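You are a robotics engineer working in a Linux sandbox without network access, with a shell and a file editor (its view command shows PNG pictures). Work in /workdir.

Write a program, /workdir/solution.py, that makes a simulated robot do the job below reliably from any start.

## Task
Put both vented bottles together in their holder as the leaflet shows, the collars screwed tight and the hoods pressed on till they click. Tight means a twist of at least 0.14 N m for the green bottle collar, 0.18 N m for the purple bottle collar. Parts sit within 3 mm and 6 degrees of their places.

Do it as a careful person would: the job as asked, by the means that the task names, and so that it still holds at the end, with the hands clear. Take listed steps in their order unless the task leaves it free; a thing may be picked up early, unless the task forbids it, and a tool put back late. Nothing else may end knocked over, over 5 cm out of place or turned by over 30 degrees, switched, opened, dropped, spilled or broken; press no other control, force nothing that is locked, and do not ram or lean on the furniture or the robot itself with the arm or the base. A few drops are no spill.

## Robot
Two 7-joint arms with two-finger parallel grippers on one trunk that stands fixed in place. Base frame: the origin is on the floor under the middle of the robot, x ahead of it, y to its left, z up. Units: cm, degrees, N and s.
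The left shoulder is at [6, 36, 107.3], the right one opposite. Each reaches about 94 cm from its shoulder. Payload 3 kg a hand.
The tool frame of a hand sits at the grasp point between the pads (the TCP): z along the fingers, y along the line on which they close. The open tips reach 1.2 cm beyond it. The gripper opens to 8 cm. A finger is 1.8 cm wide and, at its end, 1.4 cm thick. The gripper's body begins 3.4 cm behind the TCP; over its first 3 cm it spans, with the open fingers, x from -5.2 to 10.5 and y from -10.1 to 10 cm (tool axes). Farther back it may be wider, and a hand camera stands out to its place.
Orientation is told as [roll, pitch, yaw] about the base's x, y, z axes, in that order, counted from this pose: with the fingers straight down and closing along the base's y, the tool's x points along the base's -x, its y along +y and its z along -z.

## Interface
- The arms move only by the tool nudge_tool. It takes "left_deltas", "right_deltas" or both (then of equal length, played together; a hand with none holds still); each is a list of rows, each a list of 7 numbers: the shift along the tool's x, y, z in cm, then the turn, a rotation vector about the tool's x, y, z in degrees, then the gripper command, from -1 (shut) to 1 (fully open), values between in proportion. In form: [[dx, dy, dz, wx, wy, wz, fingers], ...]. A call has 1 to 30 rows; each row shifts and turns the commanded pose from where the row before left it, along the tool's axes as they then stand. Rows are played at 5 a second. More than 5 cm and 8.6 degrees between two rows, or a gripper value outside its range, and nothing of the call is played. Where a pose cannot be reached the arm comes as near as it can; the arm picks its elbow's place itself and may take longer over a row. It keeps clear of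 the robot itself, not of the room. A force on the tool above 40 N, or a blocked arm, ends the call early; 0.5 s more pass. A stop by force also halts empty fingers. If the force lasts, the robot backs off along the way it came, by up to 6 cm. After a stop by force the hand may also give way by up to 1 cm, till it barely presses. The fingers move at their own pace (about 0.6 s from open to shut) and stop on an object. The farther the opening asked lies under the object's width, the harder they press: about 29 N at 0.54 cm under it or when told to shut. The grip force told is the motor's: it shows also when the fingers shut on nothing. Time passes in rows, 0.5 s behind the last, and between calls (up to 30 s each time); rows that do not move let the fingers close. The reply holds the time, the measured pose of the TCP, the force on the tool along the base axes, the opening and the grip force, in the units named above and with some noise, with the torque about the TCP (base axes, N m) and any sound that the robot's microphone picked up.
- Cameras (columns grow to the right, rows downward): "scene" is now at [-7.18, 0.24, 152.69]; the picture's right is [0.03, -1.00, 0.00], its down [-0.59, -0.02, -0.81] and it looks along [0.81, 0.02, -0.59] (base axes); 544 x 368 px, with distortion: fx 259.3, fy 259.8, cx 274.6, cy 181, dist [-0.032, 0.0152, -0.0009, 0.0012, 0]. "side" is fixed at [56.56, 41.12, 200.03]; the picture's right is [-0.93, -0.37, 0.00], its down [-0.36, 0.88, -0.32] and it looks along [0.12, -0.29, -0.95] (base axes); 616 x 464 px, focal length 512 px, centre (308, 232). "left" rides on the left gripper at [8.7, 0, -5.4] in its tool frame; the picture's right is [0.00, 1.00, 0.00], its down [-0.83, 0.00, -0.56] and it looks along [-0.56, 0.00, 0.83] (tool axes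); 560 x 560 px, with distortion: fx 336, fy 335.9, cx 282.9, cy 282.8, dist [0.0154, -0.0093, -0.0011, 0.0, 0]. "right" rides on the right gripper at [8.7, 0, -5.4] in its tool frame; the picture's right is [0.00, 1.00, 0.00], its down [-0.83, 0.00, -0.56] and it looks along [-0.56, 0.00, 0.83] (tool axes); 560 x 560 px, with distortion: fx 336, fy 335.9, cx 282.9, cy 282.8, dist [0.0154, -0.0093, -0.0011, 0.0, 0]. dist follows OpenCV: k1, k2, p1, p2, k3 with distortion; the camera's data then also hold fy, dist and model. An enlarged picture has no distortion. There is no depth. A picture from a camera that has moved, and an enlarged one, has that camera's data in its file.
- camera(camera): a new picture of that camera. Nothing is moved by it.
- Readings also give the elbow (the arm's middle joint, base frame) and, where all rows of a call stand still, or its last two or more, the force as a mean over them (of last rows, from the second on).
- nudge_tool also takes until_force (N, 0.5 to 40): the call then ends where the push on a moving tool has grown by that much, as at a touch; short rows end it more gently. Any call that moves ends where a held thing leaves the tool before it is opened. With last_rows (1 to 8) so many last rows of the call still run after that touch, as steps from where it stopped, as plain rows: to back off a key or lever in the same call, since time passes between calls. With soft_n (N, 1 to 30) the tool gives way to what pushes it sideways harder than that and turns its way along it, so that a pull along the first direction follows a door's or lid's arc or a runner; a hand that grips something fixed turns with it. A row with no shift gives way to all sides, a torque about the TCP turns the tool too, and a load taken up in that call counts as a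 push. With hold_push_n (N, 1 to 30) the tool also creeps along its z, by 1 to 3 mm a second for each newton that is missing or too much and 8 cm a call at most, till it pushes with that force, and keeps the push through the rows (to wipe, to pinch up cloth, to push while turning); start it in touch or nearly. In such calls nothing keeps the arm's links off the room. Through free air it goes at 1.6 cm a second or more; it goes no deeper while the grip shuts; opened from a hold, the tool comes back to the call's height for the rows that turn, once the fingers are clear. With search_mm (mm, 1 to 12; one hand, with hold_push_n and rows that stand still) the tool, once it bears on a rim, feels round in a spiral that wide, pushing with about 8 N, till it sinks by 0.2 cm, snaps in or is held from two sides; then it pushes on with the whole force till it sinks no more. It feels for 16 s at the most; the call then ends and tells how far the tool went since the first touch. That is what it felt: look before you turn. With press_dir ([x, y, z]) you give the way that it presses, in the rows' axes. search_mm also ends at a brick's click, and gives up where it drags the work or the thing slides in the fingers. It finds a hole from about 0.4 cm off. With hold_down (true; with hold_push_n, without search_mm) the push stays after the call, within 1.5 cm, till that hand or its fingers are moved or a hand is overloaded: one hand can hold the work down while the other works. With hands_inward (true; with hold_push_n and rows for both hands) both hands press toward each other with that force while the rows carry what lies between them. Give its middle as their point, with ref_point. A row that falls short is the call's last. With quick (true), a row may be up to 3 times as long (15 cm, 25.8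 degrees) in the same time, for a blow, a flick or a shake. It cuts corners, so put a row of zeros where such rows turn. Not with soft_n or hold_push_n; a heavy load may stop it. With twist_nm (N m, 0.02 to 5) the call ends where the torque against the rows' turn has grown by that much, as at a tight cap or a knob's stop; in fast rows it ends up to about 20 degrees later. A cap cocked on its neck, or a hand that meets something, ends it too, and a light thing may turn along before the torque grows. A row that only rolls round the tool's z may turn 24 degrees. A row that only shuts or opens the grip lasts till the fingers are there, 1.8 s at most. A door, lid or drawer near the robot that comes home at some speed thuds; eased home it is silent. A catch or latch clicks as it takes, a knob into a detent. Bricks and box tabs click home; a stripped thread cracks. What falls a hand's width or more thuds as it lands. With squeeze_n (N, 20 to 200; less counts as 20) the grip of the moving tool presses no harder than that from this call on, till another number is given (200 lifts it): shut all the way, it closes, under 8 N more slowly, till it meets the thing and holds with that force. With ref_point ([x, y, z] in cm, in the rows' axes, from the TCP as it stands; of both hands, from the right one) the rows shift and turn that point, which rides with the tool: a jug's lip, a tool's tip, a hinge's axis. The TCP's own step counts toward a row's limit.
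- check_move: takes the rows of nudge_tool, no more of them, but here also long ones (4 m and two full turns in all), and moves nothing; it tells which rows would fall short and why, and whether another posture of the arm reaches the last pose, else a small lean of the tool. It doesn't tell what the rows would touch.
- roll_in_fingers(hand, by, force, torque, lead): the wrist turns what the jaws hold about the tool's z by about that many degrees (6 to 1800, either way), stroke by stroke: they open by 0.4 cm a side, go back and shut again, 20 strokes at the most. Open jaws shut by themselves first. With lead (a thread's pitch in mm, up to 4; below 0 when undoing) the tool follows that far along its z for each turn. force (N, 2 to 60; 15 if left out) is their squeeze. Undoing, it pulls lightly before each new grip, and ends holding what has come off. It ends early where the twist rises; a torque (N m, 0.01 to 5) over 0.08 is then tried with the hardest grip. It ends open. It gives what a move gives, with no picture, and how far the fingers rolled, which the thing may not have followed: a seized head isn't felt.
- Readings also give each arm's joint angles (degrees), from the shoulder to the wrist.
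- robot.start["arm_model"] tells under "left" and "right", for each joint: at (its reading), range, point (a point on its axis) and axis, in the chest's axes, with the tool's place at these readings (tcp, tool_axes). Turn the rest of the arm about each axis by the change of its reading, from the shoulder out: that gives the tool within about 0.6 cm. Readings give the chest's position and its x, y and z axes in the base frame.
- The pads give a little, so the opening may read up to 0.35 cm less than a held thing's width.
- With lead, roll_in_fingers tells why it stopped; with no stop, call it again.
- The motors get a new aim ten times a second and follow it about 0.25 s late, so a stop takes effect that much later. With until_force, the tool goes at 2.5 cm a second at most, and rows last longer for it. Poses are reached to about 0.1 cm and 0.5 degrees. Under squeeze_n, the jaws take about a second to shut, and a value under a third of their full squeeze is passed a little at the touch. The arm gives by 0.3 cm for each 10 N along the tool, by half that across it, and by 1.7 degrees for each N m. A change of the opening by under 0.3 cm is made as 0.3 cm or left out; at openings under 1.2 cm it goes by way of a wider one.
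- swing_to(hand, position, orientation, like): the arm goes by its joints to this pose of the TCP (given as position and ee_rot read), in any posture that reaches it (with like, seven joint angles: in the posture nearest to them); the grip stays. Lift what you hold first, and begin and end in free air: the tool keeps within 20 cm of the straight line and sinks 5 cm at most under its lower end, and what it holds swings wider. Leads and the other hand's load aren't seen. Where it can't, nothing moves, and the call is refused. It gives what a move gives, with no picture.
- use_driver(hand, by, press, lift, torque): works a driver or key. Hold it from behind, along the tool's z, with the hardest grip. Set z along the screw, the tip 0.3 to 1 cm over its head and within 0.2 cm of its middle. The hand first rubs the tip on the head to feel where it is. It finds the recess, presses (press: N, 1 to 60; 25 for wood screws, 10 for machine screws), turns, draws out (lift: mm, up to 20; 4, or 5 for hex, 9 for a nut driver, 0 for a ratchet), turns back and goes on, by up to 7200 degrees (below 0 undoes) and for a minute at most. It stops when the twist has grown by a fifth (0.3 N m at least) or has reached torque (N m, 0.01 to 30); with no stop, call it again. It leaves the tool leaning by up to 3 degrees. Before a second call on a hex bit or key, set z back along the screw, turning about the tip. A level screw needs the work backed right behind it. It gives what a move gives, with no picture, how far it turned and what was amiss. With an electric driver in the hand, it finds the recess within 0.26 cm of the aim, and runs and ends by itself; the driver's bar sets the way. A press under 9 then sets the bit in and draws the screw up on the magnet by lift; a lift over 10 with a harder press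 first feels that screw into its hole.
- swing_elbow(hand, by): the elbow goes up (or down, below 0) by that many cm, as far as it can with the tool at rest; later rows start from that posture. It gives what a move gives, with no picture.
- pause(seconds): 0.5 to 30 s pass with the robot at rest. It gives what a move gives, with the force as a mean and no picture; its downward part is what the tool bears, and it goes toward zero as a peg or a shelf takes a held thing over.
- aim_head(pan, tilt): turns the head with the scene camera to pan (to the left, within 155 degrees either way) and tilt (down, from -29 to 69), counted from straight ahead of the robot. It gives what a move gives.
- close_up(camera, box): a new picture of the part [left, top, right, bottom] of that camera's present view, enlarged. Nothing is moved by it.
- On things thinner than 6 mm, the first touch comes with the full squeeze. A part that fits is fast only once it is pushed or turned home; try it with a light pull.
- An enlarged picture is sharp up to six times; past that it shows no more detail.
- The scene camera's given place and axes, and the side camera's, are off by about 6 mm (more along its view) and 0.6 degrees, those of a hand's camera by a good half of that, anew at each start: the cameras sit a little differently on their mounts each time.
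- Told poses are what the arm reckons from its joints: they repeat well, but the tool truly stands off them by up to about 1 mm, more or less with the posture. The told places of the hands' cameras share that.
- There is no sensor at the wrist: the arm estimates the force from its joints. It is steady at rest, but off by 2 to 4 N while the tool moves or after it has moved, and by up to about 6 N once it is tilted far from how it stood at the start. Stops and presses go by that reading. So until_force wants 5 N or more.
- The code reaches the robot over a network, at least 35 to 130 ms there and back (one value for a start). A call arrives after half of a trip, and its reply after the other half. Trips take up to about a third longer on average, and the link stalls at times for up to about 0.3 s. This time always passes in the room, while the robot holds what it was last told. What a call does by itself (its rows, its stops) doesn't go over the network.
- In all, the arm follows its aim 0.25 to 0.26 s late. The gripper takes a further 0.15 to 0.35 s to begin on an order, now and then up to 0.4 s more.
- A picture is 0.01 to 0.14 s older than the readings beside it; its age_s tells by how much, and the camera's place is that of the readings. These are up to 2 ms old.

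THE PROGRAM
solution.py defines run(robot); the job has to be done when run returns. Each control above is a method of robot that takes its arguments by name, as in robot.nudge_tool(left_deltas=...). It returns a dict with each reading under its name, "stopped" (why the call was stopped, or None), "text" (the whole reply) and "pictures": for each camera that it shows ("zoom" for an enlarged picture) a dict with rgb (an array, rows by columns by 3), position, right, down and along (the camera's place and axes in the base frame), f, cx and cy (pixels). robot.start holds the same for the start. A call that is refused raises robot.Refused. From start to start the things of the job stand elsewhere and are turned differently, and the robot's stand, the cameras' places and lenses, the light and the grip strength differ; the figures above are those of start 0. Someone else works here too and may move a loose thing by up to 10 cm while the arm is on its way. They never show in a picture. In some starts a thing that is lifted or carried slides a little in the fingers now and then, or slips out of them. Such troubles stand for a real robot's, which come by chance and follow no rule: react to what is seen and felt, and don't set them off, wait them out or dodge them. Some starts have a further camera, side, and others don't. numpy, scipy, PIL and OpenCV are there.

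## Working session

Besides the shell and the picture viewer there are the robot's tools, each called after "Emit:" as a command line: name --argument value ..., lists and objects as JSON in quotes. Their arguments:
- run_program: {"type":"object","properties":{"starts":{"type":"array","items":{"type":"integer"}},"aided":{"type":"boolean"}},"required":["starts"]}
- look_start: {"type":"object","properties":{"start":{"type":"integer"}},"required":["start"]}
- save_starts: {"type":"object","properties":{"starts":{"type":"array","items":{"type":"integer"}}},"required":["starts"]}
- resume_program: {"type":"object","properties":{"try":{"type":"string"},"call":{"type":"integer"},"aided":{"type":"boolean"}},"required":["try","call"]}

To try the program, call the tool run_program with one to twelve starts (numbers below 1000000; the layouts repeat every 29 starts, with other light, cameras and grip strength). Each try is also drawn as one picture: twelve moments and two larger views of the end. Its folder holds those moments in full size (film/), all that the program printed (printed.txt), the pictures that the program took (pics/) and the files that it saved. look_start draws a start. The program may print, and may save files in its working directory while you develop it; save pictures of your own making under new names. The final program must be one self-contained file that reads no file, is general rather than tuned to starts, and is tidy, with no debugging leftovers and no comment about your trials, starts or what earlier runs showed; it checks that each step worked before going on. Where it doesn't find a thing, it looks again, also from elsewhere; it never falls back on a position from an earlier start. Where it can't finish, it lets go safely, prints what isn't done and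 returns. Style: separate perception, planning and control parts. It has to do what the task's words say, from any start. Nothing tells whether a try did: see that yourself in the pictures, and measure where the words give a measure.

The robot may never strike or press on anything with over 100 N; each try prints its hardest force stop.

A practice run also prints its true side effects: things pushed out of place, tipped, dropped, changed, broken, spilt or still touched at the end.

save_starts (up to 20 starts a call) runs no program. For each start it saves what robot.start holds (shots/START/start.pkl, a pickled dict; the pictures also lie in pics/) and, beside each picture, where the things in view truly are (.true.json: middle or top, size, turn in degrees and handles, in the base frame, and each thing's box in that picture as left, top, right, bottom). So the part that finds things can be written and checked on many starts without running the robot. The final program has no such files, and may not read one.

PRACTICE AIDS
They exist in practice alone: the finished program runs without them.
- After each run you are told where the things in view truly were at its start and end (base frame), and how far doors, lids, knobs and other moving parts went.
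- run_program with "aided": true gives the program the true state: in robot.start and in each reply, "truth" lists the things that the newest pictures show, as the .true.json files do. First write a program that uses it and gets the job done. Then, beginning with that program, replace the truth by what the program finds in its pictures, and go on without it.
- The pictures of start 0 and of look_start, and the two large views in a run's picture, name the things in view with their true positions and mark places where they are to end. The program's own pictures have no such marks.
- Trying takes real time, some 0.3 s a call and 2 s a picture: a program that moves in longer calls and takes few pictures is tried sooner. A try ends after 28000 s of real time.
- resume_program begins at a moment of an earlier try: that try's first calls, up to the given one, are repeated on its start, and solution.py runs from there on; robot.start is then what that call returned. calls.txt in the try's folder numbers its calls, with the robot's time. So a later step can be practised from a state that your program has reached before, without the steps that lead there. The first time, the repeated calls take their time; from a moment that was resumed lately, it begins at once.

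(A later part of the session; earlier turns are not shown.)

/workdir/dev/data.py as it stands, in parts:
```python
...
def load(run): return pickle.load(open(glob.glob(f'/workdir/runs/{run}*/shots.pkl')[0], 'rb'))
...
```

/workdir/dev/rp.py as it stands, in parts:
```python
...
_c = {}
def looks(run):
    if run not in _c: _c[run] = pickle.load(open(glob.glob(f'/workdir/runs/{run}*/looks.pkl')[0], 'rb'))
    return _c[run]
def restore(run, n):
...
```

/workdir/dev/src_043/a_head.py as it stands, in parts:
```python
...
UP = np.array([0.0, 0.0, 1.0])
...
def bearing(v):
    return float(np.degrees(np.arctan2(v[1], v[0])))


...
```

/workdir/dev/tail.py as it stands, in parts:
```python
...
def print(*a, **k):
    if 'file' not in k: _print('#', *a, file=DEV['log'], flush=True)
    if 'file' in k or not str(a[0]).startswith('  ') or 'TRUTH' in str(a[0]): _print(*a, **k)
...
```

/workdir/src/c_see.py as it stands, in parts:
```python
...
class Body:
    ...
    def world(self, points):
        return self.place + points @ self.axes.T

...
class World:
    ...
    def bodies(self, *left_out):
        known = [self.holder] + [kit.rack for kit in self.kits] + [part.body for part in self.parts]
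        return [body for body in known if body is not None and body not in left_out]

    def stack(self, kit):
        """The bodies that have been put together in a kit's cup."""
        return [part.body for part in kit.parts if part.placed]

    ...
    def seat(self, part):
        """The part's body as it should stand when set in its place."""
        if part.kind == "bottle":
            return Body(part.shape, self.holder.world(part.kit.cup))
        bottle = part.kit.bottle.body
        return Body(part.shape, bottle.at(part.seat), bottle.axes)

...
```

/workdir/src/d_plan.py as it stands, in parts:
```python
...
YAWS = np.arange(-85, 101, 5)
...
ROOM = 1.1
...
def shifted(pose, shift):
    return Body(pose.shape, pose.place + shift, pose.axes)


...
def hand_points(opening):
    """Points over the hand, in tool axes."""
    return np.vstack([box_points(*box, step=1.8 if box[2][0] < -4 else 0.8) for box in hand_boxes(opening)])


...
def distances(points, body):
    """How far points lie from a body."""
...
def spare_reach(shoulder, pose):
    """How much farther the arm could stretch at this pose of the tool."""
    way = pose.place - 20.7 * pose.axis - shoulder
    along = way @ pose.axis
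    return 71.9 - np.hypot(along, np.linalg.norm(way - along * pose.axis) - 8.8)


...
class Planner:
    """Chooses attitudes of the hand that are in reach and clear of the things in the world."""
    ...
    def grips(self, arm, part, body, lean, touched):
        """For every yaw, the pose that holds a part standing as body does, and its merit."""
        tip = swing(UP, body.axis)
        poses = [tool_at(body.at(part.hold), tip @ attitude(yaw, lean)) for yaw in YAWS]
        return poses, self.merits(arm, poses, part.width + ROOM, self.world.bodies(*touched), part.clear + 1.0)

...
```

Emit:
run_program --starts '[0,1,2,3,4,5,6,7,8,10]' --aided true

```text
start 0: the program ran to its end; ended at 255 s after 158 calls; force stops 0; side effects: none; picture: runs/045_start0/film.png
truly, at the start (base frame, cm): twin bottle holder middle [75.0, 1.8, 92.8], turned -65.0 degrees; tall vented bottle middle [76.0, 28.5, 98.1], turned -91.0 degrees; wide vent tube middle [76.6, 36.5, 98.1], turned 179.0 degrees; wide latex teat middle [68.4, 20.6, 93.4], turned 179.0 degrees; short vented bottle middle [78.7, -25.6, 96.6], turned -85.0 degrees; narrow vent tube middle [79.9, -33.6, 96.6], turned -175.0 degrees; narrow latex teat middle [70.5, -18.4, 93.4], turned -175.0 degrees; green bottle collar middle [75.9, 20.0, 92.5], turned 179.0 degrees; green teat hood middle [68.0, 28.6, 93.6], turned 179.0 degrees; purple bottle collar middle [77.9, -17.2, 92.5], turned -175.0 degrees; purple teat hood middle [70.7, -26.4, 93.6], turned -175.0 degrees; short bottle rack middle [74.6, -25.5, 94.7], turned -85.0 degrees; tall bottle rack middle [72.0, 28.0, 96.2], turned -91.0 degrees
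truly, at the end (base frame, cm): twin bottle holder middle [75.0, 1.8, 92.8], turned -64.0 degrees; tall vented bottle middle [72.7, 6.5, 98.5], turned -127.0 degrees; wide vent tube middle [76.6, 36.5, 98.1], turned 179.0 degrees; wide latex teat middle [68.4, 20.6, 93.4], turned 179.0 degrees; short vented bottle middle [78.7, -25.6, 96.6], turned -85.0 degrees; narrow vent tube middle [79.9, -33.6, 96.6], turned -175.0 degrees; narrow latex teat middle [70.5, -18.4, 93.4], turned -175.0 degrees; green bottle collar middle [72.7, 6.5, 105.3], turned -35.0 degrees; green teat hood middle [68.0, 28.6, 93.6], turned 179.0 degrees; purple bottle collar middle [77.9, -17.2, 92.5], turned -175.0 degrees; purple teat hood middle [70.7, -26.4, 93.6], turned -175.0 degrees; puree pot middle [93.0, 5.0, 93.5], turned -90.0 degrees; tall bottle rack middle [72.0, 28.0, 96.2], turned -91.0 degrees; coffee bean dish middle [94.0, -18.0, 93.3], turned -90.0 degrees; short bottle rack middle [74.6, -25.5, 94.7], turned -85.0 degrees; water jug middle [105.0, -5.0, 97.0], turned 0.0 degrees
variant 0
plan right 30 turn 65 75 0.0
LOCK green 528.0 76:-0.7 151:-0.8 225:-0.9 301:-0.9 375:-1.1 451:-1.1 525:-1.1 528:-1.1
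   push F7 531 0.15 | 533 0.15 | 536 0.21 | 539 0.24 | 540 0.77
   pull F-2 540 0.38
   undo F2 538 -0.18 | 535 -0.20 | 532 -0.16 | 529 -0.07 | 526 -0.21 | 523 -0.15 | 520 -0.13 | 516 -0.06 | 513 -0.07 | 511 -0.03 | 508 -0.05 | 505 -0.11 | 501 -0.08 | 499 0.04
calls 158 pics 26 real 463 cpu 27

start 1: the program ran to its end; ended at 280 s after 169 calls; force stops 0; side effects: none; picture: runs/045_start1/film.png
truly, at the start (base frame, cm): twin bottle holder middle [76.9, 2.7, 92.8], turned -85.0 degrees; tall vented bottle middle [74.9, 33.2, 98.1], turned -90.0 degrees; wide vent tube middle [75.3, 41.2, 98.1], turned -180.0 degrees; wide latex teat middle [67.4, 25.2, 93.4], turned -180.0 degrees; short vented bottle middle [77.0, -22.8, 96.6], turned -79.0 degrees; narrow vent tube middle [79.1, -30.5, 96.6], turned -169.0 degrees; narrow latex teat middle [68.1, -16.4, 93.4], turned -169.0 degrees; green bottle collar middle [74.9, 24.7, 92.5], turned -180.0 degrees; green teat hood middle [66.9, 33.2, 93.6], turned -180.0 degrees; purple bottle collar middle [75.4, -14.4, 92.5], turned -169.0 degrees; purple teat hood middle [69.2, -24.4, 93.6], turned -169.0 degrees; short bottle rack middle [73.0, -23.1, 94.7], turned -79.0 degrees; tall bottle rack middle [70.9, 32.7, 96.2], turned -90.0 degrees
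truly, at the end (base frame, cm): twin bottle holder middle [77.0, 2.6, 92.8], turned -85.0 degrees; tall vented bottle middle [76.6, 7.8, 98.5], turned -122.0 degrees; wide vent tube middle [75.3, 41.2, 98.1], turned -180.0 degrees; wide latex teat middle [67.4, 25.2, 93.4], turned -180.0 degrees; short vented bottle middle [77.0, -22.8, 96.6], turned -79.0 degrees; narrow vent tube middle [79.1, -30.5, 96.6], turned -169.0 degrees; narrow latex teat middle [68.1, -16.4, 93.4], turned -169.0 degrees; green bottle collar middle [76.6, 7.8, 105.3], turned -23.0 degrees; green teat hood middle [66.9, 33.2, 93.6], turned -180.0 degrees; purple bottle collar middle [75.4, -14.4, 92.5], turned -169.0 degrees; purple teat hood middle [69.2, -24.4, 93.6], turned -169.0 degrees; puree pot middle [93.0, 5.0, 93.5], turned -90.0 degrees; tall bottle rack middle [70.9, 32.7, 96.2], turned -90.0 degrees; bottle leaflet middle [90.8, 35.8, 104.3], turned -91.0 degrees; water jug middle [105.0, -5.0, 97.0], turned 0.0 degrees; coffee bean dish middle [94.0, -18.0, 93.3], turned -90.0 degrees
variant 0
plan right 5 turn 40 70 0.0
LOCK green 539.0 70:-0.7 140:-0.8 210:-0.8 280:-1.0 350:-1.1 421:-1.1 490:-1.1 539:-1.2
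   push F5 540 0.94
   pull F-1 540 0.99
   undo F1 538 0.26 | 535 0.16 | 532 0.19 | 529 0.07 | 525 0.10 | 521 0.22 | 518 0.25 | 515 0.32 | 512 0.26 | 509 0.30 | 506 0.29 | 503 0.27 | 500 0.28 | 497 0.33
calls 169 pics 26 real 519 cpu 29

start 2: the program ran to its end; ended at 305 s after 191 calls; force stops 0; side effects: none; picture: runs/045_start2/film.png
truly, at the start (base frame, cm): twin bottle holder middle [73.3, 3.1, 92.8], turned -98.0 degrees; tall vented bottle middle [75.3, 28.3, 98.1], turned -90.0 degrees; wide vent tube middle [75.7, 36.3, 98.1], turned -180.0 degrees; wide latex teat middle [67.8, 20.2, 93.4], turned -180.0 degrees; short vented bottle middle [80.2, -23.2, 96.6], turned -95.0 degrees; narrow vent tube middle [80.1, -31.2, 96.6], turned 175.0 degrees; narrow latex teat middle [73.4, -14.6, 93.4], turned 175.0 degrees; green bottle collar middle [75.3, 19.8, 92.5], turned -180.0 degrees; green teat hood middle [67.3, 28.2, 93.6], turned -180.0 degrees; purple bottle collar middle [80.9, -14.7, 92.5], turned 175.0 degrees; purple teat hood middle [72.2, -22.5, 93.6], turned 175.0 degrees; short bottle rack middle [76.3, -22.4, 94.7], turned -95.0 degrees; tall bottle rack middle [71.3, 27.8, 96.2], turned -90.0 degrees
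truly, at the end (base frame, cm): twin bottle holder middle [73.3, 3.1, 92.8], turned -98.0 degrees; tall vented bottle middle [74.0, 8.1, 98.5], turned -120.0 degrees; wide vent tube middle [75.7, 36.3, 98.1], turned -180.0 degrees; wide latex teat middle [67.8, 20.2, 93.4], turned -180.0 degrees; short vented bottle middle [80.2, -23.2, 96.6], turned -95.0 degrees; narrow vent tube middle [80.1, -31.2, 96.6], turned 175.0 degrees; narrow latex teat middle [73.4, -14.6, 93.4], turned 175.0 degrees; green bottle collar middle [74.0, 8.1, 105.3], turned -24.0 degrees; green teat hood middle [67.3, 28.2, 93.6], turned -180.0 degrees; purple bottle collar middle [80.9, -14.7, 92.5], turned 175.0 degrees; purple teat hood middle [72.2, -22.5, 93.6], turned 175.0 degrees; puree pot middle [93.0, 5.0, 93.5], turned -90.0 degrees; tall bottle rack middle [71.3, 27.8, 96.2], turned -90.0 degrees; short bottle rack middle [76.3, -22.4, 94.7], turned -95.0 degrees; bottle leaflet middle [91.5, 38.5, 104.3], turned -90.0 degrees; coffee bean dish middle [94.0, -18.0, 93.3], turned -90.0 degrees
variant 0
plan right 30 turn 65 75 0.0
LOCK green 541.0 75:-0.7 151:-0.9 226:-1.0 301:-1.0 377:-1.1 452:-1.2 526:-1.2 541:-1.2
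   push F3 541 0.85
   pull F-7 540 0.85
   undo F-1 539 -0.11 | 535 -0.16 | 532 -0.12 | 529 -0.15 | 526 -0.15 | 523 -0.08 | 520 -0.02 | 517 -0.04 | 514 0.02 | 511 -0.04 | 508 0.04 | 505 0.10 | 502 0.01 | 499 0.05
calls 191 pics 26 real 566 cpu 30

start 3: the program crashed; ended at 125 s after 77 calls; force stops 0; side effects: none; picture: runs/045_start3/film.png
truly, at the start (base frame, cm): twin bottle holder middle [78.8, 1.5, 92.8], turned -74.0 degrees; tall vented bottle middle [74.9, 28.1, 98.1], turned -93.0 degrees; wide vent tube middle [75.8, 36.0, 98.1], turned 177.0 degrees; wide latex teat middle [67.1, 20.4, 93.4], turned 177.0 degrees; short vented bottle middle [80.2, -25.0, 96.6], turned -88.0 degrees; narrow vent tube middle [81.0, -33.0, 96.6], turned -178.0 degrees; narrow latex teat middle [72.4, -17.3, 93.4], turned -178.0 degrees; green bottle collar middle [74.5, 19.6, 92.5], turned 177.0 degrees; green teat hood middle [66.9, 28.4, 93.6], turned 177.0 degrees; purple bottle collar middle [79.8, -16.5, 92.5], turned -178.0 degrees; purple teat hood middle [72.2, -25.3, 93.6], turned -178.0 degrees; short bottle rack middle [76.2, -24.7, 94.7], turned -88.0 degrees; tall bottle rack middle [70.9, 27.7, 96.2], turned -93.0 degrees
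truly, at the end (base frame, cm): twin bottle holder middle [78.8, 1.5, 92.8], turned -74.0 degrees; tall vented bottle middle [77.2, 6.5, 98.5], turned -122.0 degrees; wide vent tube middle [77.2, 6.5, 101.0], turned 155.0 degrees; wide latex teat middle [67.1, 20.4, 93.4], turned 177.0 degrees; short vented bottle middle [80.2, -25.0, 96.6], turned -88.0 degrees; narrow vent tube middle [81.0, -33.0, 96.6], turned -178.0 degrees; narrow latex teat middle [72.4, -17.3, 93.4], turned -178.0 degrees; green bottle collar middle [74.5, 19.6, 92.5], turned 177.0 degrees; green teat hood middle [66.9, 28.4, 93.6], turned 177.0 degrees; purple bottle collar middle [79.8, -16.5, 92.5], turned -178.0 degrees; purple teat hood middle [72.2, -25.3, 93.6], turned -178.0 degrees; puree pot middle [93.0, 5.0, 93.5], turned -90.0 degrees; tall bottle rack middle [70.9, 27.7, 96.2], turned -93.0 degrees; coffee bean dish middle [94.0, -18.0, 93.3], turned -90.0 degrees; water jug middle [105.0, -5.0, 97.0], turned 0.0 degrees; short bottle rack middle [76.2, -24.7, 94.7], turned -88.0 degrees
variant 1
no hand can take the green collar
plan right -15 turn 20 70 0.0
calls 77 pics 26 real 226 cpu 29
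Traceback (most recent call last):
  File "solution.py", line 1733, in run
    try: _run(Spy(robot))
         ~~~~^^^^^^^^^^^^
  File "solution.py", line 1768, in _run
    job.screw(k.collar)
    ~~~~~~~~~^^^^^^^^^^
  File "solution.py", line 1611, in screw
    self.wind_down(plan, collar)
    ~~~~~~~~~~~~~~^^^^^^^^^^^^^^
  File "solution.py", line 1747, in wind_down
    DEV['rel'] = rel; rel(); pad = R.pose.world(PAD); _wind(self, plan, collar)
                                                      ~~~~~^^^^^^^^^^^^^^^^^^^^
  File "solution.py", line 1592, in wind_down
    raise Trouble(f"the fingers did not shut on the {collar.name}")
<run_path>.Trouble: the fingers did not shut on the green collar

start 4: the program crashed; ended at 133 s after 82 calls; force stops 0; side effects: none; picture: runs/045_start4/film.png
truly, at the start (base frame, cm): twin bottle holder middle [78.1, 4.7, 92.8], turned -87.0 degrees; tall vented bottle middle [75.7, 29.3, 98.1], turned -89.0 degrees; wide vent tube middle [76.1, 37.3, 98.1], turned -179.0 degrees; wide latex teat middle [68.4, 21.2, 93.4], turned -179.0 degrees; short vented bottle middle [78.1, -21.5, 96.6], turned -87.0 degrees; narrow vent tube middle [79.0, -29.5, 96.6], turned -177.0 degrees; narrow latex teat middle [70.1, -14.0, 93.4], turned -177.0 degrees; green bottle collar middle [75.9, 20.8, 92.5], turned -179.0 degrees; green teat hood middle [67.7, 29.1, 93.6], turned -179.0 degrees; purple bottle collar middle [77.6, -13.1, 92.5], turned -177.0 degrees; purple teat hood middle [70.1, -22.0, 93.6], turned -177.0 degrees; tall bottle rack middle [71.8, 28.7, 96.2], turned -89.0 degrees; short bottle rack middle [74.0, -21.3, 94.7], turned -87.0 degrees; bottle leaflet middle [91.5, 38.5, 104.3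], turned -90.0 degrees
truly, at the end (base frame, cm): twin bottle holder middle [78.1, 4.7, 92.8], turned -87.0 degrees; tall vented bottle middle [77.7, 9.9, 98.5], turned -119.0 degrees; wide vent tube middle [77.6, 9.9, 101.0], turned 162.0 degrees; wide latex teat middle [68.4, 21.1, 93.4], turned -179.0 degrees; short vented bottle middle [78.1, -21.5, 96.6], turned -87.0 degrees; narrow vent tube middle [79.0, -29.5, 96.6], turned -177.0 degrees; narrow latex teat middle [70.1, -14.0, 93.4], turned -177.0 degrees; green bottle collar middle [75.9, 20.8, 92.5], turned -179.0 degrees; green teat hood middle [67.7, 29.1, 93.6], turned -179.0 degrees; purple bottle collar middle [77.6, -13.1, 92.5], turned -177.0 degrees; purple teat hood middle [70.1, -22.0, 93.6], turned -177.0 degrees; puree pot middle [93.0, 5.0, 93.5], turned -90.0 degrees; tall bottle rack middle [71.7, 28.7, 96.2], turned -89.0 degrees; bottle leaflet middle [91.5, 38.5, 104.3], turned -90.0 degrees; water jug middle [105.0, -5.0, 97.0], turned 0.0 degrees; carrot chunk middle [109.0, 13.0, 92.8], turned -90.0 degrees
variant 1
no hand can take the green collar
plan right -15 turn 10 60 0.0
calls 82 pics 26 real 231 cpu 28
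Traceback (most recent call last):
  File "solution.py", line 1733, in run
    try: _run(Spy(robot))
         ~~~~^^^^^^^^^^^^
  File "solution.py", line 1768, in _run
    job.screw(k.collar)
    ~~~~~~~~~^^^^^^^^^^
  File "solution.py", line 1611, in screw
    self.wind_down(plan, collar)
    ~~~~~~~~~~~~~~^^^^^^^^^^^^^^
  File "solution.py", line 1747, in wind_down
    DEV['rel'] = rel; rel(); pad = R.pose.world(PAD); _wind(self, plan, collar)
                                                      ~~~~~^^^^^^^^^^^^^^^^^^^^
  File "solution.py", line 1592, in wind_down
    raise Trouble(f"the fingers did not shut on the {collar.name}")
<run_path>.Trouble: the fingers did not shut on the green collar

start 5: the program ran to its end; ended at 285 s after 173 calls; force stops 0; side effects: none; picture: runs/045_start5/film.png
truly, at the start (base frame, cm): twin bottle holder middle [74.4, 2.9, 92.8], turned -92.0 degrees; tall vented bottle middle [75.6, 28.3, 98.1], turned -93.0 degrees; wide vent tube middle [76.5, 36.3, 98.1], turned 177.0 degrees; wide latex teat middle [67.7, 20.7, 93.4], turned 177.0 degrees; short vented bottle middle [79.2, -21.9, 96.6], turned -79.0 degrees; narrow vent tube middle [81.2, -29.6, 96.6], turned -169.0 degrees; narrow latex teat middle [70.4, -15.4, 93.4], turned -169.0 degrees; green bottle collar middle [75.2, 19.8, 92.5], turned 177.0 degrees; green teat hood middle [67.6, 28.7, 93.6], turned 177.0 degrees; purple bottle collar middle [77.6, -13.5, 92.5], turned -169.0 degrees; purple teat hood middle [71.4, -23.4, 93.6], turned -169.0 degrees; tall bottle rack middle [71.6, 28.0, 96.2], turned -93.0 degrees; short bottle rack middle [75.2, -22.1, 94.7], turned -79.0 degrees; bottle leaflet middle [91.5, 38.5, 104.3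], turned -90.0 degrees
truly, at the end (base frame, cm): twin bottle holder middle [74.4, 2.9, 92.8], turned -92.0 degrees; tall vented bottle middle [74.6, 8.1, 98.5], turned -119.0 degrees; wide vent tube middle [74.6, 8.1, 101.0], turned 156.0 degrees; wide latex teat middle [67.7, 20.7, 93.4], turned 177.0 degrees; short vented bottle middle [79.2, -21.9, 96.6], turned -79.0 degrees; narrow vent tube middle [81.2, -29.6, 96.6], turned -169.0 degrees; narrow latex teat middle [70.4, -15.4, 93.4], turned -169.0 degrees; green bottle collar middle [74.6, 8.1, 105.3], turned -34.0 degrees; green teat hood middle [67.6, 28.7, 93.6], turned 177.0 degrees; purple bottle collar middle [77.6, -13.5, 92.5], turned -169.0 degrees; purple teat hood middle [71.4, -23.4, 93.6], turned -169.0 degrees; puree pot middle [93.0, 5.0, 93.5], turned -90.0 degrees; tall bottle rack middle [71.6, 28.0, 96.2], turned -93.0 degrees; short bottle rack middle [75.2, -22.1, 94.7], turned -79.0 degrees; bottle leaflet middle [91.5, 38.5, 104.3], turned -90.0 degrees; coffee bean dish middle [94.0, -18.0, 93.3], turned -90.0 degrees
variant 1
plan right 30 turn 65 75 0.0
LOCK green 547.0 74:-0.8 150:-0.8 225:-1.0 300:-1.0 376:-1.1 451:-1.2 526:-1.2 547:-1.2
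   push F7 547 0.12 | 547 -0.01 | 547 0.21 | 547 0.44
   pull F-4 547 0.18 | 547 0.00 | 546 0.23 | 547 0.52
   undo F2 543 -0.23 | 540 -0.20 | 537 -0.21 | 534 -0.20 | 531 -0.18 | 529 -0.41 | 525 -0.40 | 522 -0.38 | 519 -0.17 | 516 -0.17 | 513 -0.23 | 510 -0.22 | 507 -0.20 | 504 -0.21
calls 173 pics 32 real 591 cpu 30

start 6: the program ran to its end; ended at 337 s after 211 calls; force stops 0; side effects: none; picture: runs/045_start6/film.png
truly, at the start (base frame, cm): twin bottle holder middle [78.6, 2.3, 92.8], turned -91.0 degrees; tall vented bottle middle [76.5, 29.0, 98.1], turned -90.0 degrees; wide vent tube middle [77.0, 37.0, 98.1], turned 180.0 degrees; wide latex teat middle [69.0, 21.0, 93.4], turned 180.0 degrees; short vented bottle middle [80.6, -25.6, 96.6], turned -89.0 degrees; narrow vent tube middle [81.2, -33.5, 96.6], turned -179.0 degrees; narrow latex teat middle [73.0, -17.6, 93.4], turned -179.0 degrees; green bottle collar middle [76.5, 20.5, 92.5], turned 180.0 degrees; green teat hood middle [68.5, 29.0, 93.6], turned 180.0 degrees; purple bottle collar middle [80.5, -17.1, 92.5], turned -179.0 degrees; purple teat hood middle [72.6, -25.6, 93.6], turned -179.0 degrees; tall bottle rack middle [72.5, 28.5, 96.2], turned -90.0 degrees; short bottle rack middle [76.6, -25.1, 94.7], turned -89.0 degrees; bottle leaflet middle [91.5, 38.5, 104.3], turned -90.0 degrees
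truly, at the end (base frame, cm): twin bottle holder middle [78.6, 2.3, 92.8], turned -91.0 degrees; tall vented bottle middle [78.5, 7.4, 98.5], turned -104.0 degrees; wide vent tube middle [78.5, 7.4, 101.0], turned 175.0 degrees; wide latex teat middle [78.5, 7.4, 107.5], turned 157.0 degrees; short vented bottle middle [80.6, -25.6, 96.6], turned -89.0 degrees; narrow vent tube middle [81.2, -33.5, 96.6], turned -179.0 degrees; narrow latex teat middle [73.0, -17.6, 93.4], turned -179.0 degrees; green bottle collar middle [78.5, 7.4, 105.2], turned -161.0 degrees; green teat hood middle [68.5, 29.0, 93.6], turned 180.0 degrees; purple bottle collar middle [80.5, -17.1, 92.5], turned -179.0 degrees; purple teat hood middle [72.6, -25.6, 93.6], turned -179.0 degrees; puree pot middle [93.0, 5.0, 93.5], turned -90.0 degrees; tall bottle rack middle [72.5, 28.5, 96.2], turned -90.0 degrees; water jug middle [105.0, -5.0, 97.0], turned 0.0 degrees; coffee bean dish middle [94.0, -18.0, 93.3], turned -90.0 degrees; bottle leaflet middle [91.5, 38.5, 104.3], turned -90.0 degrees
variant 2
plan right -10 turn 5 50 0.0
LOCK green 609.0 50:-0.7 100:-0.7 151:-0.8 201:-0.8 251:-0.9 301:-0.9 351:-1.0 401:-1.0 451:-1.0 502:-1.1 551:-1.1 601:-1.2 609:-1.2
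   push F6 612 0.27 | 615 0.26 | 618 0.24 | 621 0.27 | 624 0.19 | 627 0.24 | 630 0.18 | 633 0.17 | 636 0.23 | 639 0.15 | 642 0.15 | 645 0.14 | 648 0.19 | 651 0.15
   pull F-6 650 0.47
   undo F1 651 -0.28 | 651 -0.19 | 650 -0.33 | 650 -0.32 | 650 -0.43 | 649 -0.40 | 648 -0.61
calls 211 pics 39 real 731 cpu 31

start 7: the program crashed; ended at 151 s after 90 calls; force stops 0; side effects: none; picture: runs/045_start7/film.png
truly, at the start (base frame, cm): twin bottle holder middle [76.6, 4.2, 92.8], turned -103.0 degrees; tall vented bottle middle [74.7, 30.8, 98.1], turned -90.0 degrees; wide vent tube middle [75.2, 38.8, 98.1], turned -180.0 degrees; wide latex teat middle [67.3, 22.8, 93.4], turned -180.0 degrees; short vented bottle middle [79.6, -21.9, 96.6], turned -83.0 degrees; narrow vent tube middle [81.0, -29.7, 96.6], turned -173.0 degrees; narrow latex teat middle [71.3, -14.8, 93.4], turned -173.0 degrees; green bottle collar middle [74.8, 22.3, 92.5], turned -180.0 degrees; green teat hood middle [66.7, 30.8, 93.6], turned -180.0 degrees; purple bottle collar middle [78.7, -13.4, 92.5], turned -173.0 degrees; purple teat hood middle [71.7, -22.8, 93.6], turned -173.0 degrees; short bottle rack middle [75.6, -21.8, 94.7], turned -83.0 degrees; tall bottle rack middle [70.7, 30.3, 96.2], turned -90.0 degrees
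truly, at the end (base frame, cm): twin bottle holder middle [76.6, 4.2, 92.8], turned -103.0 degrees; tall vented bottle middle [77.7, 9.3, 98.5], turned -120.0 degrees; wide vent tube middle [77.7, 9.3, 101.0], turned 164.0 degrees; wide latex teat middle [72.7, 28.8, 93.4], turned -177.0 degrees; short vented bottle middle [79.6, -21.9, 96.6], turned -83.0 degrees; narrow vent tube middle [81.0, -29.7, 96.6], turned -173.0 degrees; narrow latex teat middle [71.3, -14.8, 93.4], turned -173.0 degrees; green bottle collar middle [74.8, 22.3, 92.5], turned -180.0 degrees; green teat hood middle [66.7, 30.8, 93.6], turned -180.0 degrees; purple bottle collar middle [78.7, -13.4, 92.5], turned -173.0 degrees; purple teat hood middle [71.7, -22.8, 93.6], turned -173.0 degrees; puree pot middle [93.0, 5.0, 93.5], turned -90.0 degrees; tall bottle rack middle [70.7, 30.3, 96.2], turned -90.0 degrees; bottle leaflet middle [91.5, 38.5, 104.3], turned -90.0 degrees; water jug middle [105.0, -5.0, 97.0], turned 0.0 degrees; carrot chunk middle [109.0, 13.0, 92.8], turned -90.0 degrees
variant 2
   TRUTH 70 wide latex teat [67.3, 22.8, 93.4] -> [72.7, 28.8, 93.4] tilt 0 yaw -180->-177
the green teat has been moved
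no hand can take the green collar
plan right 0 turn 30 65 0.0
calls 90 pics 29 real 249 cpu 28
Traceback (most recent call last):
  File "solution.py", line 1733, in run
    try: _run(Spy(robot))
         ~~~~^^^^^^^^^^^^
  File "solution.py", line 1768, in _run
    job.screw(k.collar)
    ~~~~~~~~~^^^^^^^^^^
  File "solution.py", line 1611, in screw
    self.wind_down(plan, collar)
    ~~~~~~~~~~~~~~^^^^^^^^^^^^^^
  File "solution.py", line 1747, in wind_down
    DEV['rel'] = rel; rel(); pad = R.pose.world(PAD); _wind(self, plan, collar)
                                                      ~~~~~^^^^^^^^^^^^^^^^^^^^
  File "solution.py", line 1592, in wind_down
    raise Trouble(f"the fingers did not shut on the {collar.name}")
<run_path>.Trouble: the fingers did not shut on the green collar

start 8: the program crashed; ended at 137 s after 86 calls; force stops 0; side effects: none; picture: runs/045_start8/film.png
truly, at the start (base frame, cm): twin bottle holder middle [70.1, 4.4, 92.8], turned -84.0 degrees; tall vented bottle middle [76.5, 29.0, 98.1], turned -90.0 degrees; wide vent tube middle [77.0, 37.0, 98.1], turned 180.0 degrees; wide latex teat middle [69.0, 21.0, 93.4], turned 180.0 degrees; short vented bottle middle [77.5, -21.2, 96.6], turned -91.0 degrees; narrow vent tube middle [77.9, -29.2, 96.6], turned 179.0 degrees; narrow latex teat middle [70.1, -13.1, 93.4], turned 179.0 degrees; green bottle collar middle [76.5, 20.5, 92.5], turned 180.0 degrees; green teat hood middle [68.5, 29.0, 93.6], turned 180.0 degrees; purple bottle collar middle [77.6, -12.7, 92.5], turned 179.0 degrees; purple teat hood middle [69.5, -21.1, 93.6], turned 179.0 degrees; short bottle rack middle [73.5, -20.7, 94.7], turned -91.0 degrees; tall bottle rack middle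 [72.5, 28.5, 96.2], turned -90.0 degrees
truly, at the end (base frame, cm): twin bottle holder middle [70.1, 4.4, 92.8], turned -84.0 degrees; tall vented bottle middle [69.7, 9.5, 98.5], turned -125.0 degrees; wide vent tube middle [69.8, 9.5, 101.0], turned 155.0 degrees; wide latex teat middle [69.9, 9.4, 107.5], turned -160.0 degrees; short vented bottle middle [77.5, -21.2, 96.6], turned -91.0 degrees; narrow vent tube middle [77.9, -29.2, 96.6], turned 179.0 degrees; narrow latex teat middle [70.1, -13.1, 93.4], turned 179.0 degrees; green bottle collar middle [76.5, 20.5, 92.5], turned -180.0 degrees; green teat hood middle [68.5, 29.0, 93.6], turned -180.0 degrees; purple bottle collar middle [77.6, -12.7, 92.5], turned 179.0 degrees; purple teat hood middle [69.5, -21.1, 93.6], turned 179.0 degrees; tall bottle rack middle [72.5, 28.5, 96.2], turned -90.0 degrees; puree pot middle [93.0, 5.0, 93.5], turned -90.0 degrees; short bottle rack middle [73.5, -20.7, 94.7], turned -91.0 degrees; bottle leaflet middle [91.5, 38.5, 104.3], turned -90.0 degrees; coffee bean dish middle [94.0, -18.0, 93.3], turned -90.0 degrees
variant 2
no hand can take the green collar
plan right 35 turn 70 75 0.0
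calls 86 pics 30 real 233 cpu 31
Traceback (most recent call last):
  File "solution.py", line 1733, in run
    try: _run(Spy(robot))
         ~~~~^^^^^^^^^^^^
  File "solution.py", line 1768, in _run
    job.screw(k.collar)
    ~~~~~~~~~^^^^^^^^^^
  File "solution.py", line 1607, in screw
    self.centre_on(arm, collar, plan.axes, 2.2)
    ~~~~~~~~~~~~~~^^^^^^^^^^^^^^^^^^^^^^^^^^^^^
  File "solution.py", line 1529, in centre_on
    raise Trouble(f"the {collar.name} is not where it was")
<run_path>.Trouble: the green collar is not where it was

start 10: the program ran to its end; ended at 320 s after 200 calls; force stops 0; side effects: none; picture: runs/045_start10/film.png
truly, at the start (base frame, cm): twin bottle holder middle [71.3, -1.0, 92.8], turned -92.0 degrees; tall vented bottle middle [75.6, 27.7, 98.1], turned -89.0 degrees; wide vent tube middle [75.9, 35.7, 98.1], turned -179.0 degrees; wide latex teat middle [68.3, 19.5, 93.4], turned -179.0 degrees; short vented bottle middle [79.5, -27.6, 96.6], turned -97.0 degrees; narrow vent tube middle [79.0, -35.6, 96.6], turned 173.0 degrees; narrow latex teat middle [73.1, -18.7, 93.4], turned 173.0 degrees; green bottle collar middle [75.9, 19.2, 92.5], turned -179.0 degrees; green teat hood middle [67.6, 27.5, 93.6], turned -179.0 degrees; purple bottle collar middle [80.6, -19.1, 92.5], turned 173.0 degrees; purple teat hood middle [71.6, -26.5, 93.6], turned 173.0 degrees; tall bottle rack middle [71.7, 27.1, 96.2], turned -89.0 degrees; bottle leaflet middle [91.5, 38.5, 104.3], turned -90.0 degrees; short bottle rack middle [75.6, -26.5, 94.7], turned -97.0 degrees
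truly, at the end (base frame, cm): twin bottle holder middle [71.3, -1.0, 92.8], turned -92.0 degrees; tall vented bottle middle [71.5, 4.2, 98.5], turned -124.0 degrees; wide vent tube middle [71.4, 4.2, 101.0], turned 156.0 degrees; wide latex teat middle [71.4, 4.2, 107.5], turned 143.0 degrees; short vented bottle middle [79.5, -27.6, 96.6], turned -97.0 degrees; narrow vent tube middle [79.0, -35.6, 96.6], turned 173.0 degrees; narrow latex teat middle [73.1, -18.7, 93.4], turned 173.0 degrees; green bottle collar middle [71.5, 4.2, 105.3], turned -56.0 degrees; green teat hood middle [67.7, 27.5, 93.6], turned -179.0 degrees; purple bottle collar middle [80.6, -19.1, 92.5], turned 173.0 degrees; purple teat hood middle [71.6, -26.5, 93.6], turned 173.0 degrees; puree pot middle [93.0, 5.0, 93.5], turned -90.0 degrees; tall bottle rack middle [71.7, 27.1, 96.2], turned -89.0 degrees; coffee bean dish middle [94.0, -18.0, 93.3], turned -90.0 degrees; short bottle rack middle [75.6, -26.5, 94.7], turned -97.0 degrees; water jug middle [105.0, -5.0, 97.0], turned 0.0 degrees
variant 2
plan right 30 turn 65 75 0.0
LOCK green 537.0 76:-0.7 151:-0.8 226:-0.9 301:-0.9 376:-1.0 451:-1.0 526:-1.1 537:-1.1
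   push F4 539 0.12 | 542 0.09 | 546 0.14 | 549 0.17 | 552 0.20 | 555 0.21 | 558 0.19 | 561 0.18 | 563 0.16 | 566 0.14 | 569 0.11 | 570 0.71
   pull F-9 570 0.47
   undo F2 567 0.14 | 564 0.16 | 561 0.20 | 558 0.15 | 555 0.12 | 552 0.18 | 549 0.15 | 546 0.12 | 543 0.07 | 540 0.02 | 537 -0.01 | 534 0.23 | 531 0.24 | 528 0.23
calls 200 pics 39 real 650 cpu 31
```

```bash
cd /workdir; cat > dev/t18.py <<'EOF'
exec(open('/workdir/dev/rp.py').read())
from types import SimpleNamespace as NS
L = NS(side='left', sign=1, shoulder=np.array([6,36,107.3]))
for s in (8, 4, 3):
    run=f'045_start{s}/'; _c[run] = pickle.load(open(f'/workdir/runs/{run}looks.pkl','rb'))
    n = sorted(_c[run])[-5 if s != 8 else -2]
    w, v, P = restore(run, n); pl = Planner(w); part = P['green collar']; part.placed = False
    print(s, n, part.body.place, w.kits[1].rack.place, bearing(w.kits[1].rack.axes[:,0]))
    names = {id(p.body): p.name for p in w.parts}; names[id(w.holder)] = 'holder'
    for lean in (0, 5, 10, 15, 20, 30):
        poses, m = pl.grips(L, part, part.body, lean, [part.body]); _, m2 = pl.grips(L, part, w.seat(part), lean, [part.body, *w.stack(part.kit)])
        o = []
        for yaw, p in list(zip(YAWS, poses))[::3]:
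            pts = p.world(hand_points(part.width + ROOM)); d = [(distances(pts, b).min(), names.get(id(b), 'rack')) for b in w.bodies(part.body)] + [(pts[:,2].min()-w.counter, 'ctr')]
            d = min(d); o.append('%d:%.1f%s' % (yaw, d[0], d[1].split()[-1][:3]))
        print(lean, '%.1f %.1f' % (m.max(), m2.max()), 'reach %.1f' % max(spare_reach(L.shoulder, shifted(p, 5.8*UP)) for p in poses), *o)
EOF
python dev/t18.py
```

```text
8 84 [76.51 20.61 91.4 ] [72.33 28.59 90.99] -89.55647731508911
0 -1.0 8.5 reach 7.3 -85:0.1rac -70:0.1rac -55:-0.2bot -40:-0.1bot -25:-0.1bot -10:-0.3bot 5:0.1rac 20:0.1rac 35:0.1rac 50:-0.6bot 65:-0.6bot 80:0.1rac 95:0.1rac
5 -1.0 8.5 reach 9.2 -85:-0.0rac -70:-0.0rac -55:0.1rac -40:-0.1bot -25:-0.0bot -10:-0.8bot 5:-0.0rac 20:-0.0rac 35:-0.0rac 50:-1.2bot 65:-1.2bot 80:-0.0rac 95:-0.0rac
10 -1.0 8.5 reach 11.1 -85:-0.1rac -70:-0.1rac -55:0.1rac -40:-0.1bot -25:-0.1bot -10:-0.9bot 5:-0.1rac 20:-0.1rac 35:-0.1rac 50:-1.7bot 65:-1.8bot 80:0.0rac 95:-0.1rac
15 -1.0 8.5 reach 12.9 -85:-0.1rac -70:-0.1rac -55:-0.2hoo -40:-0.2hoo -25:-0.1bot -10:-0.9bot 5:-0.5bot 20:-0.0rac 35:-0.1rac 50:-2.1bot 65:-2.2bot 80:0.0rac 95:-0.1rac
20 -1.0 8.5 reach 14.6 -85:-0.1rac -70:-0.2rac -55:-1.2hoo -40:-1.2hoo -25:-0.1bot -10:-0.9bot 5:-1.2bot 20:0.0rac 35:-0.2rac 50:-2.3bot 65:-2.6bot 80:0.0rac 95:-0.2rac
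30 -1.0 8.5 reach 17.6 -85:-0.1rac -70:-0.2rac -55:-1.9hoo -40:-1.9hoo -25:-0.1rac -10:-0.9bot 5:-2.4bot 20:-0.4hoo 35:-0.4bot 50:-2.3bot 65:-2.6bot 80:-0.6bot 95:-0.1rac
4 64 [75.9  20.75 91.23] [71.65 28.68 90.82] -88.9354806718256
0 -1.0 -1.0 reach 7.9 -85:0.1rac -70:0.1rac -55:0.1rac -40:0.1rac -25:0.1rac -10:-2.3bot 5:-1.9bot 20:-2.1bot 35:-1.3bot 50:0.1rac 65:0.1rac 80:-0.5bot 95:-2.2bot
5 3.8 6.8 reach 9.8 -85:-0.0rac -70:-0.0rac -55:0.1rac -40:0.1rac -25:0.0rac -10:-1.8bot 5:-2.0bot 20:-2.2bot 35:-2.1bot 50:0.1rac 65:0.0rac 80:-0.5bot 95:-2.3bot
10 4.7 7.5 reach 11.7 -85:-0.0rac -70:-0.1rac -55:0.1rac -40:0.2rac -25:0.0rac -10:-1.3bot 5:-2.0bot 20:-2.1bot 35:-2.6bot 50:-0.4bot 65:-0.0rac 80:-0.5bot 95:-2.3bot
15 -1.0 7.5 reach 13.5 -85:-0.0rac -70:-0.1rac -55:-0.3hoo -40:-0.3hoo -25:0.0rac -10:-0.7bot 5:-2.0bot 20:-2.2bot 35:-2.6bot 50:-1.2bot 65:-0.0rac 80:-0.5bot 95:-2.3bot
20 -1.0 7.5 reach 15.2 -85:-0.1rac -70:-0.2rac -55:-1.2hoo -40:-1.2hoo -25:-0.0rac -10:-0.1bot 5:-2.0bot 20:-2.2bot 35:-2.6bot 50:-1.9bot 65:-0.1rac 80:-0.6ven 95:-2.3bot
30 -1.0 7.6 reach 18.2 -85:-0.1rac -70:-0.2rac -55:-1.9hoo -40:-1.9hoo -25:-0.1rac -10:-0.1tea 5:-1.5bot 20:-2.1bot 35:-2.6bot 50:-2.6bot 65:-1.1bot 80:-2.0bot 95:-2.3bot
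3 61 [74.5  19.69 91.39] [70.71 27.83 90.98] -92.33117982159527
0 -1.0 -1.0 reach 9.0 -85:0.1rac -70:0.1rac -55:0.1rac -40:0.1rac -25:0.1rac -10:-0.0bot 5:0.1rac 20:0.1rac 35:0.0bot 50:0.1rac 65:0.1rac 80:0.1rac 95:-0.3bot
5 3.7 6.3 reach 10.9 -85:0.0rac -70:-0.0rac -55:0.1rac -40:0.1rac -25:-0.0rac -10:-0.0rac 5:-0.0rac 20:-0.0rac 35:-0.5bot 50:0.1rac 65:-0.0rac 80:0.0rac 95:-0.9bot
10 4.9 7.3 reach 12.8 -85:0.0rac -70:-0.1rac -55:0.1rac -40:0.1rac -25:-0.1rac -10:-0.0rac 5:-0.1rac 20:0.0rac 35:-0.7bot 50:0.1rac 65:-0.1rac 80:0.0rac 95:-1.5bot
15 -1.0 7.4 reach 14.6 -85:-0.0rac -70:-0.1rac -55:-0.2hoo -40:-0.2hoo -25:-0.1rac -10:-0.0rac 5:-0.0rac 20:-0.0rac 35:-0.8bot 50:-0.1bot 65:-0.1rac 80:0.0rac 95:-1.9bot
20 -1.0 7.4 reach 16.3 -85:-0.0rac -70:-0.2rac -55:-1.2hoo -40:-1.2hoo -25:-0.1rac -10:-0.0rac 5:-0.0rac 20:-0.0rac 35:-0.8bot 50:-0.8bot 65:-0.2rac 80:-0.0rac 95:-2.3bot
30 -1.0 7.4 reach 19.3 -85:-0.0rac -70:-0.3rac -55:-1.9hoo -40:-1.9hoo -25:-0.2rac -10:-0.1tea 5:-0.2tea 20:-0.4hoo 35:-0.8bot 50:-2.0bot 65:-0.3rac 80:-0.2bot 95:-2.6bot
```

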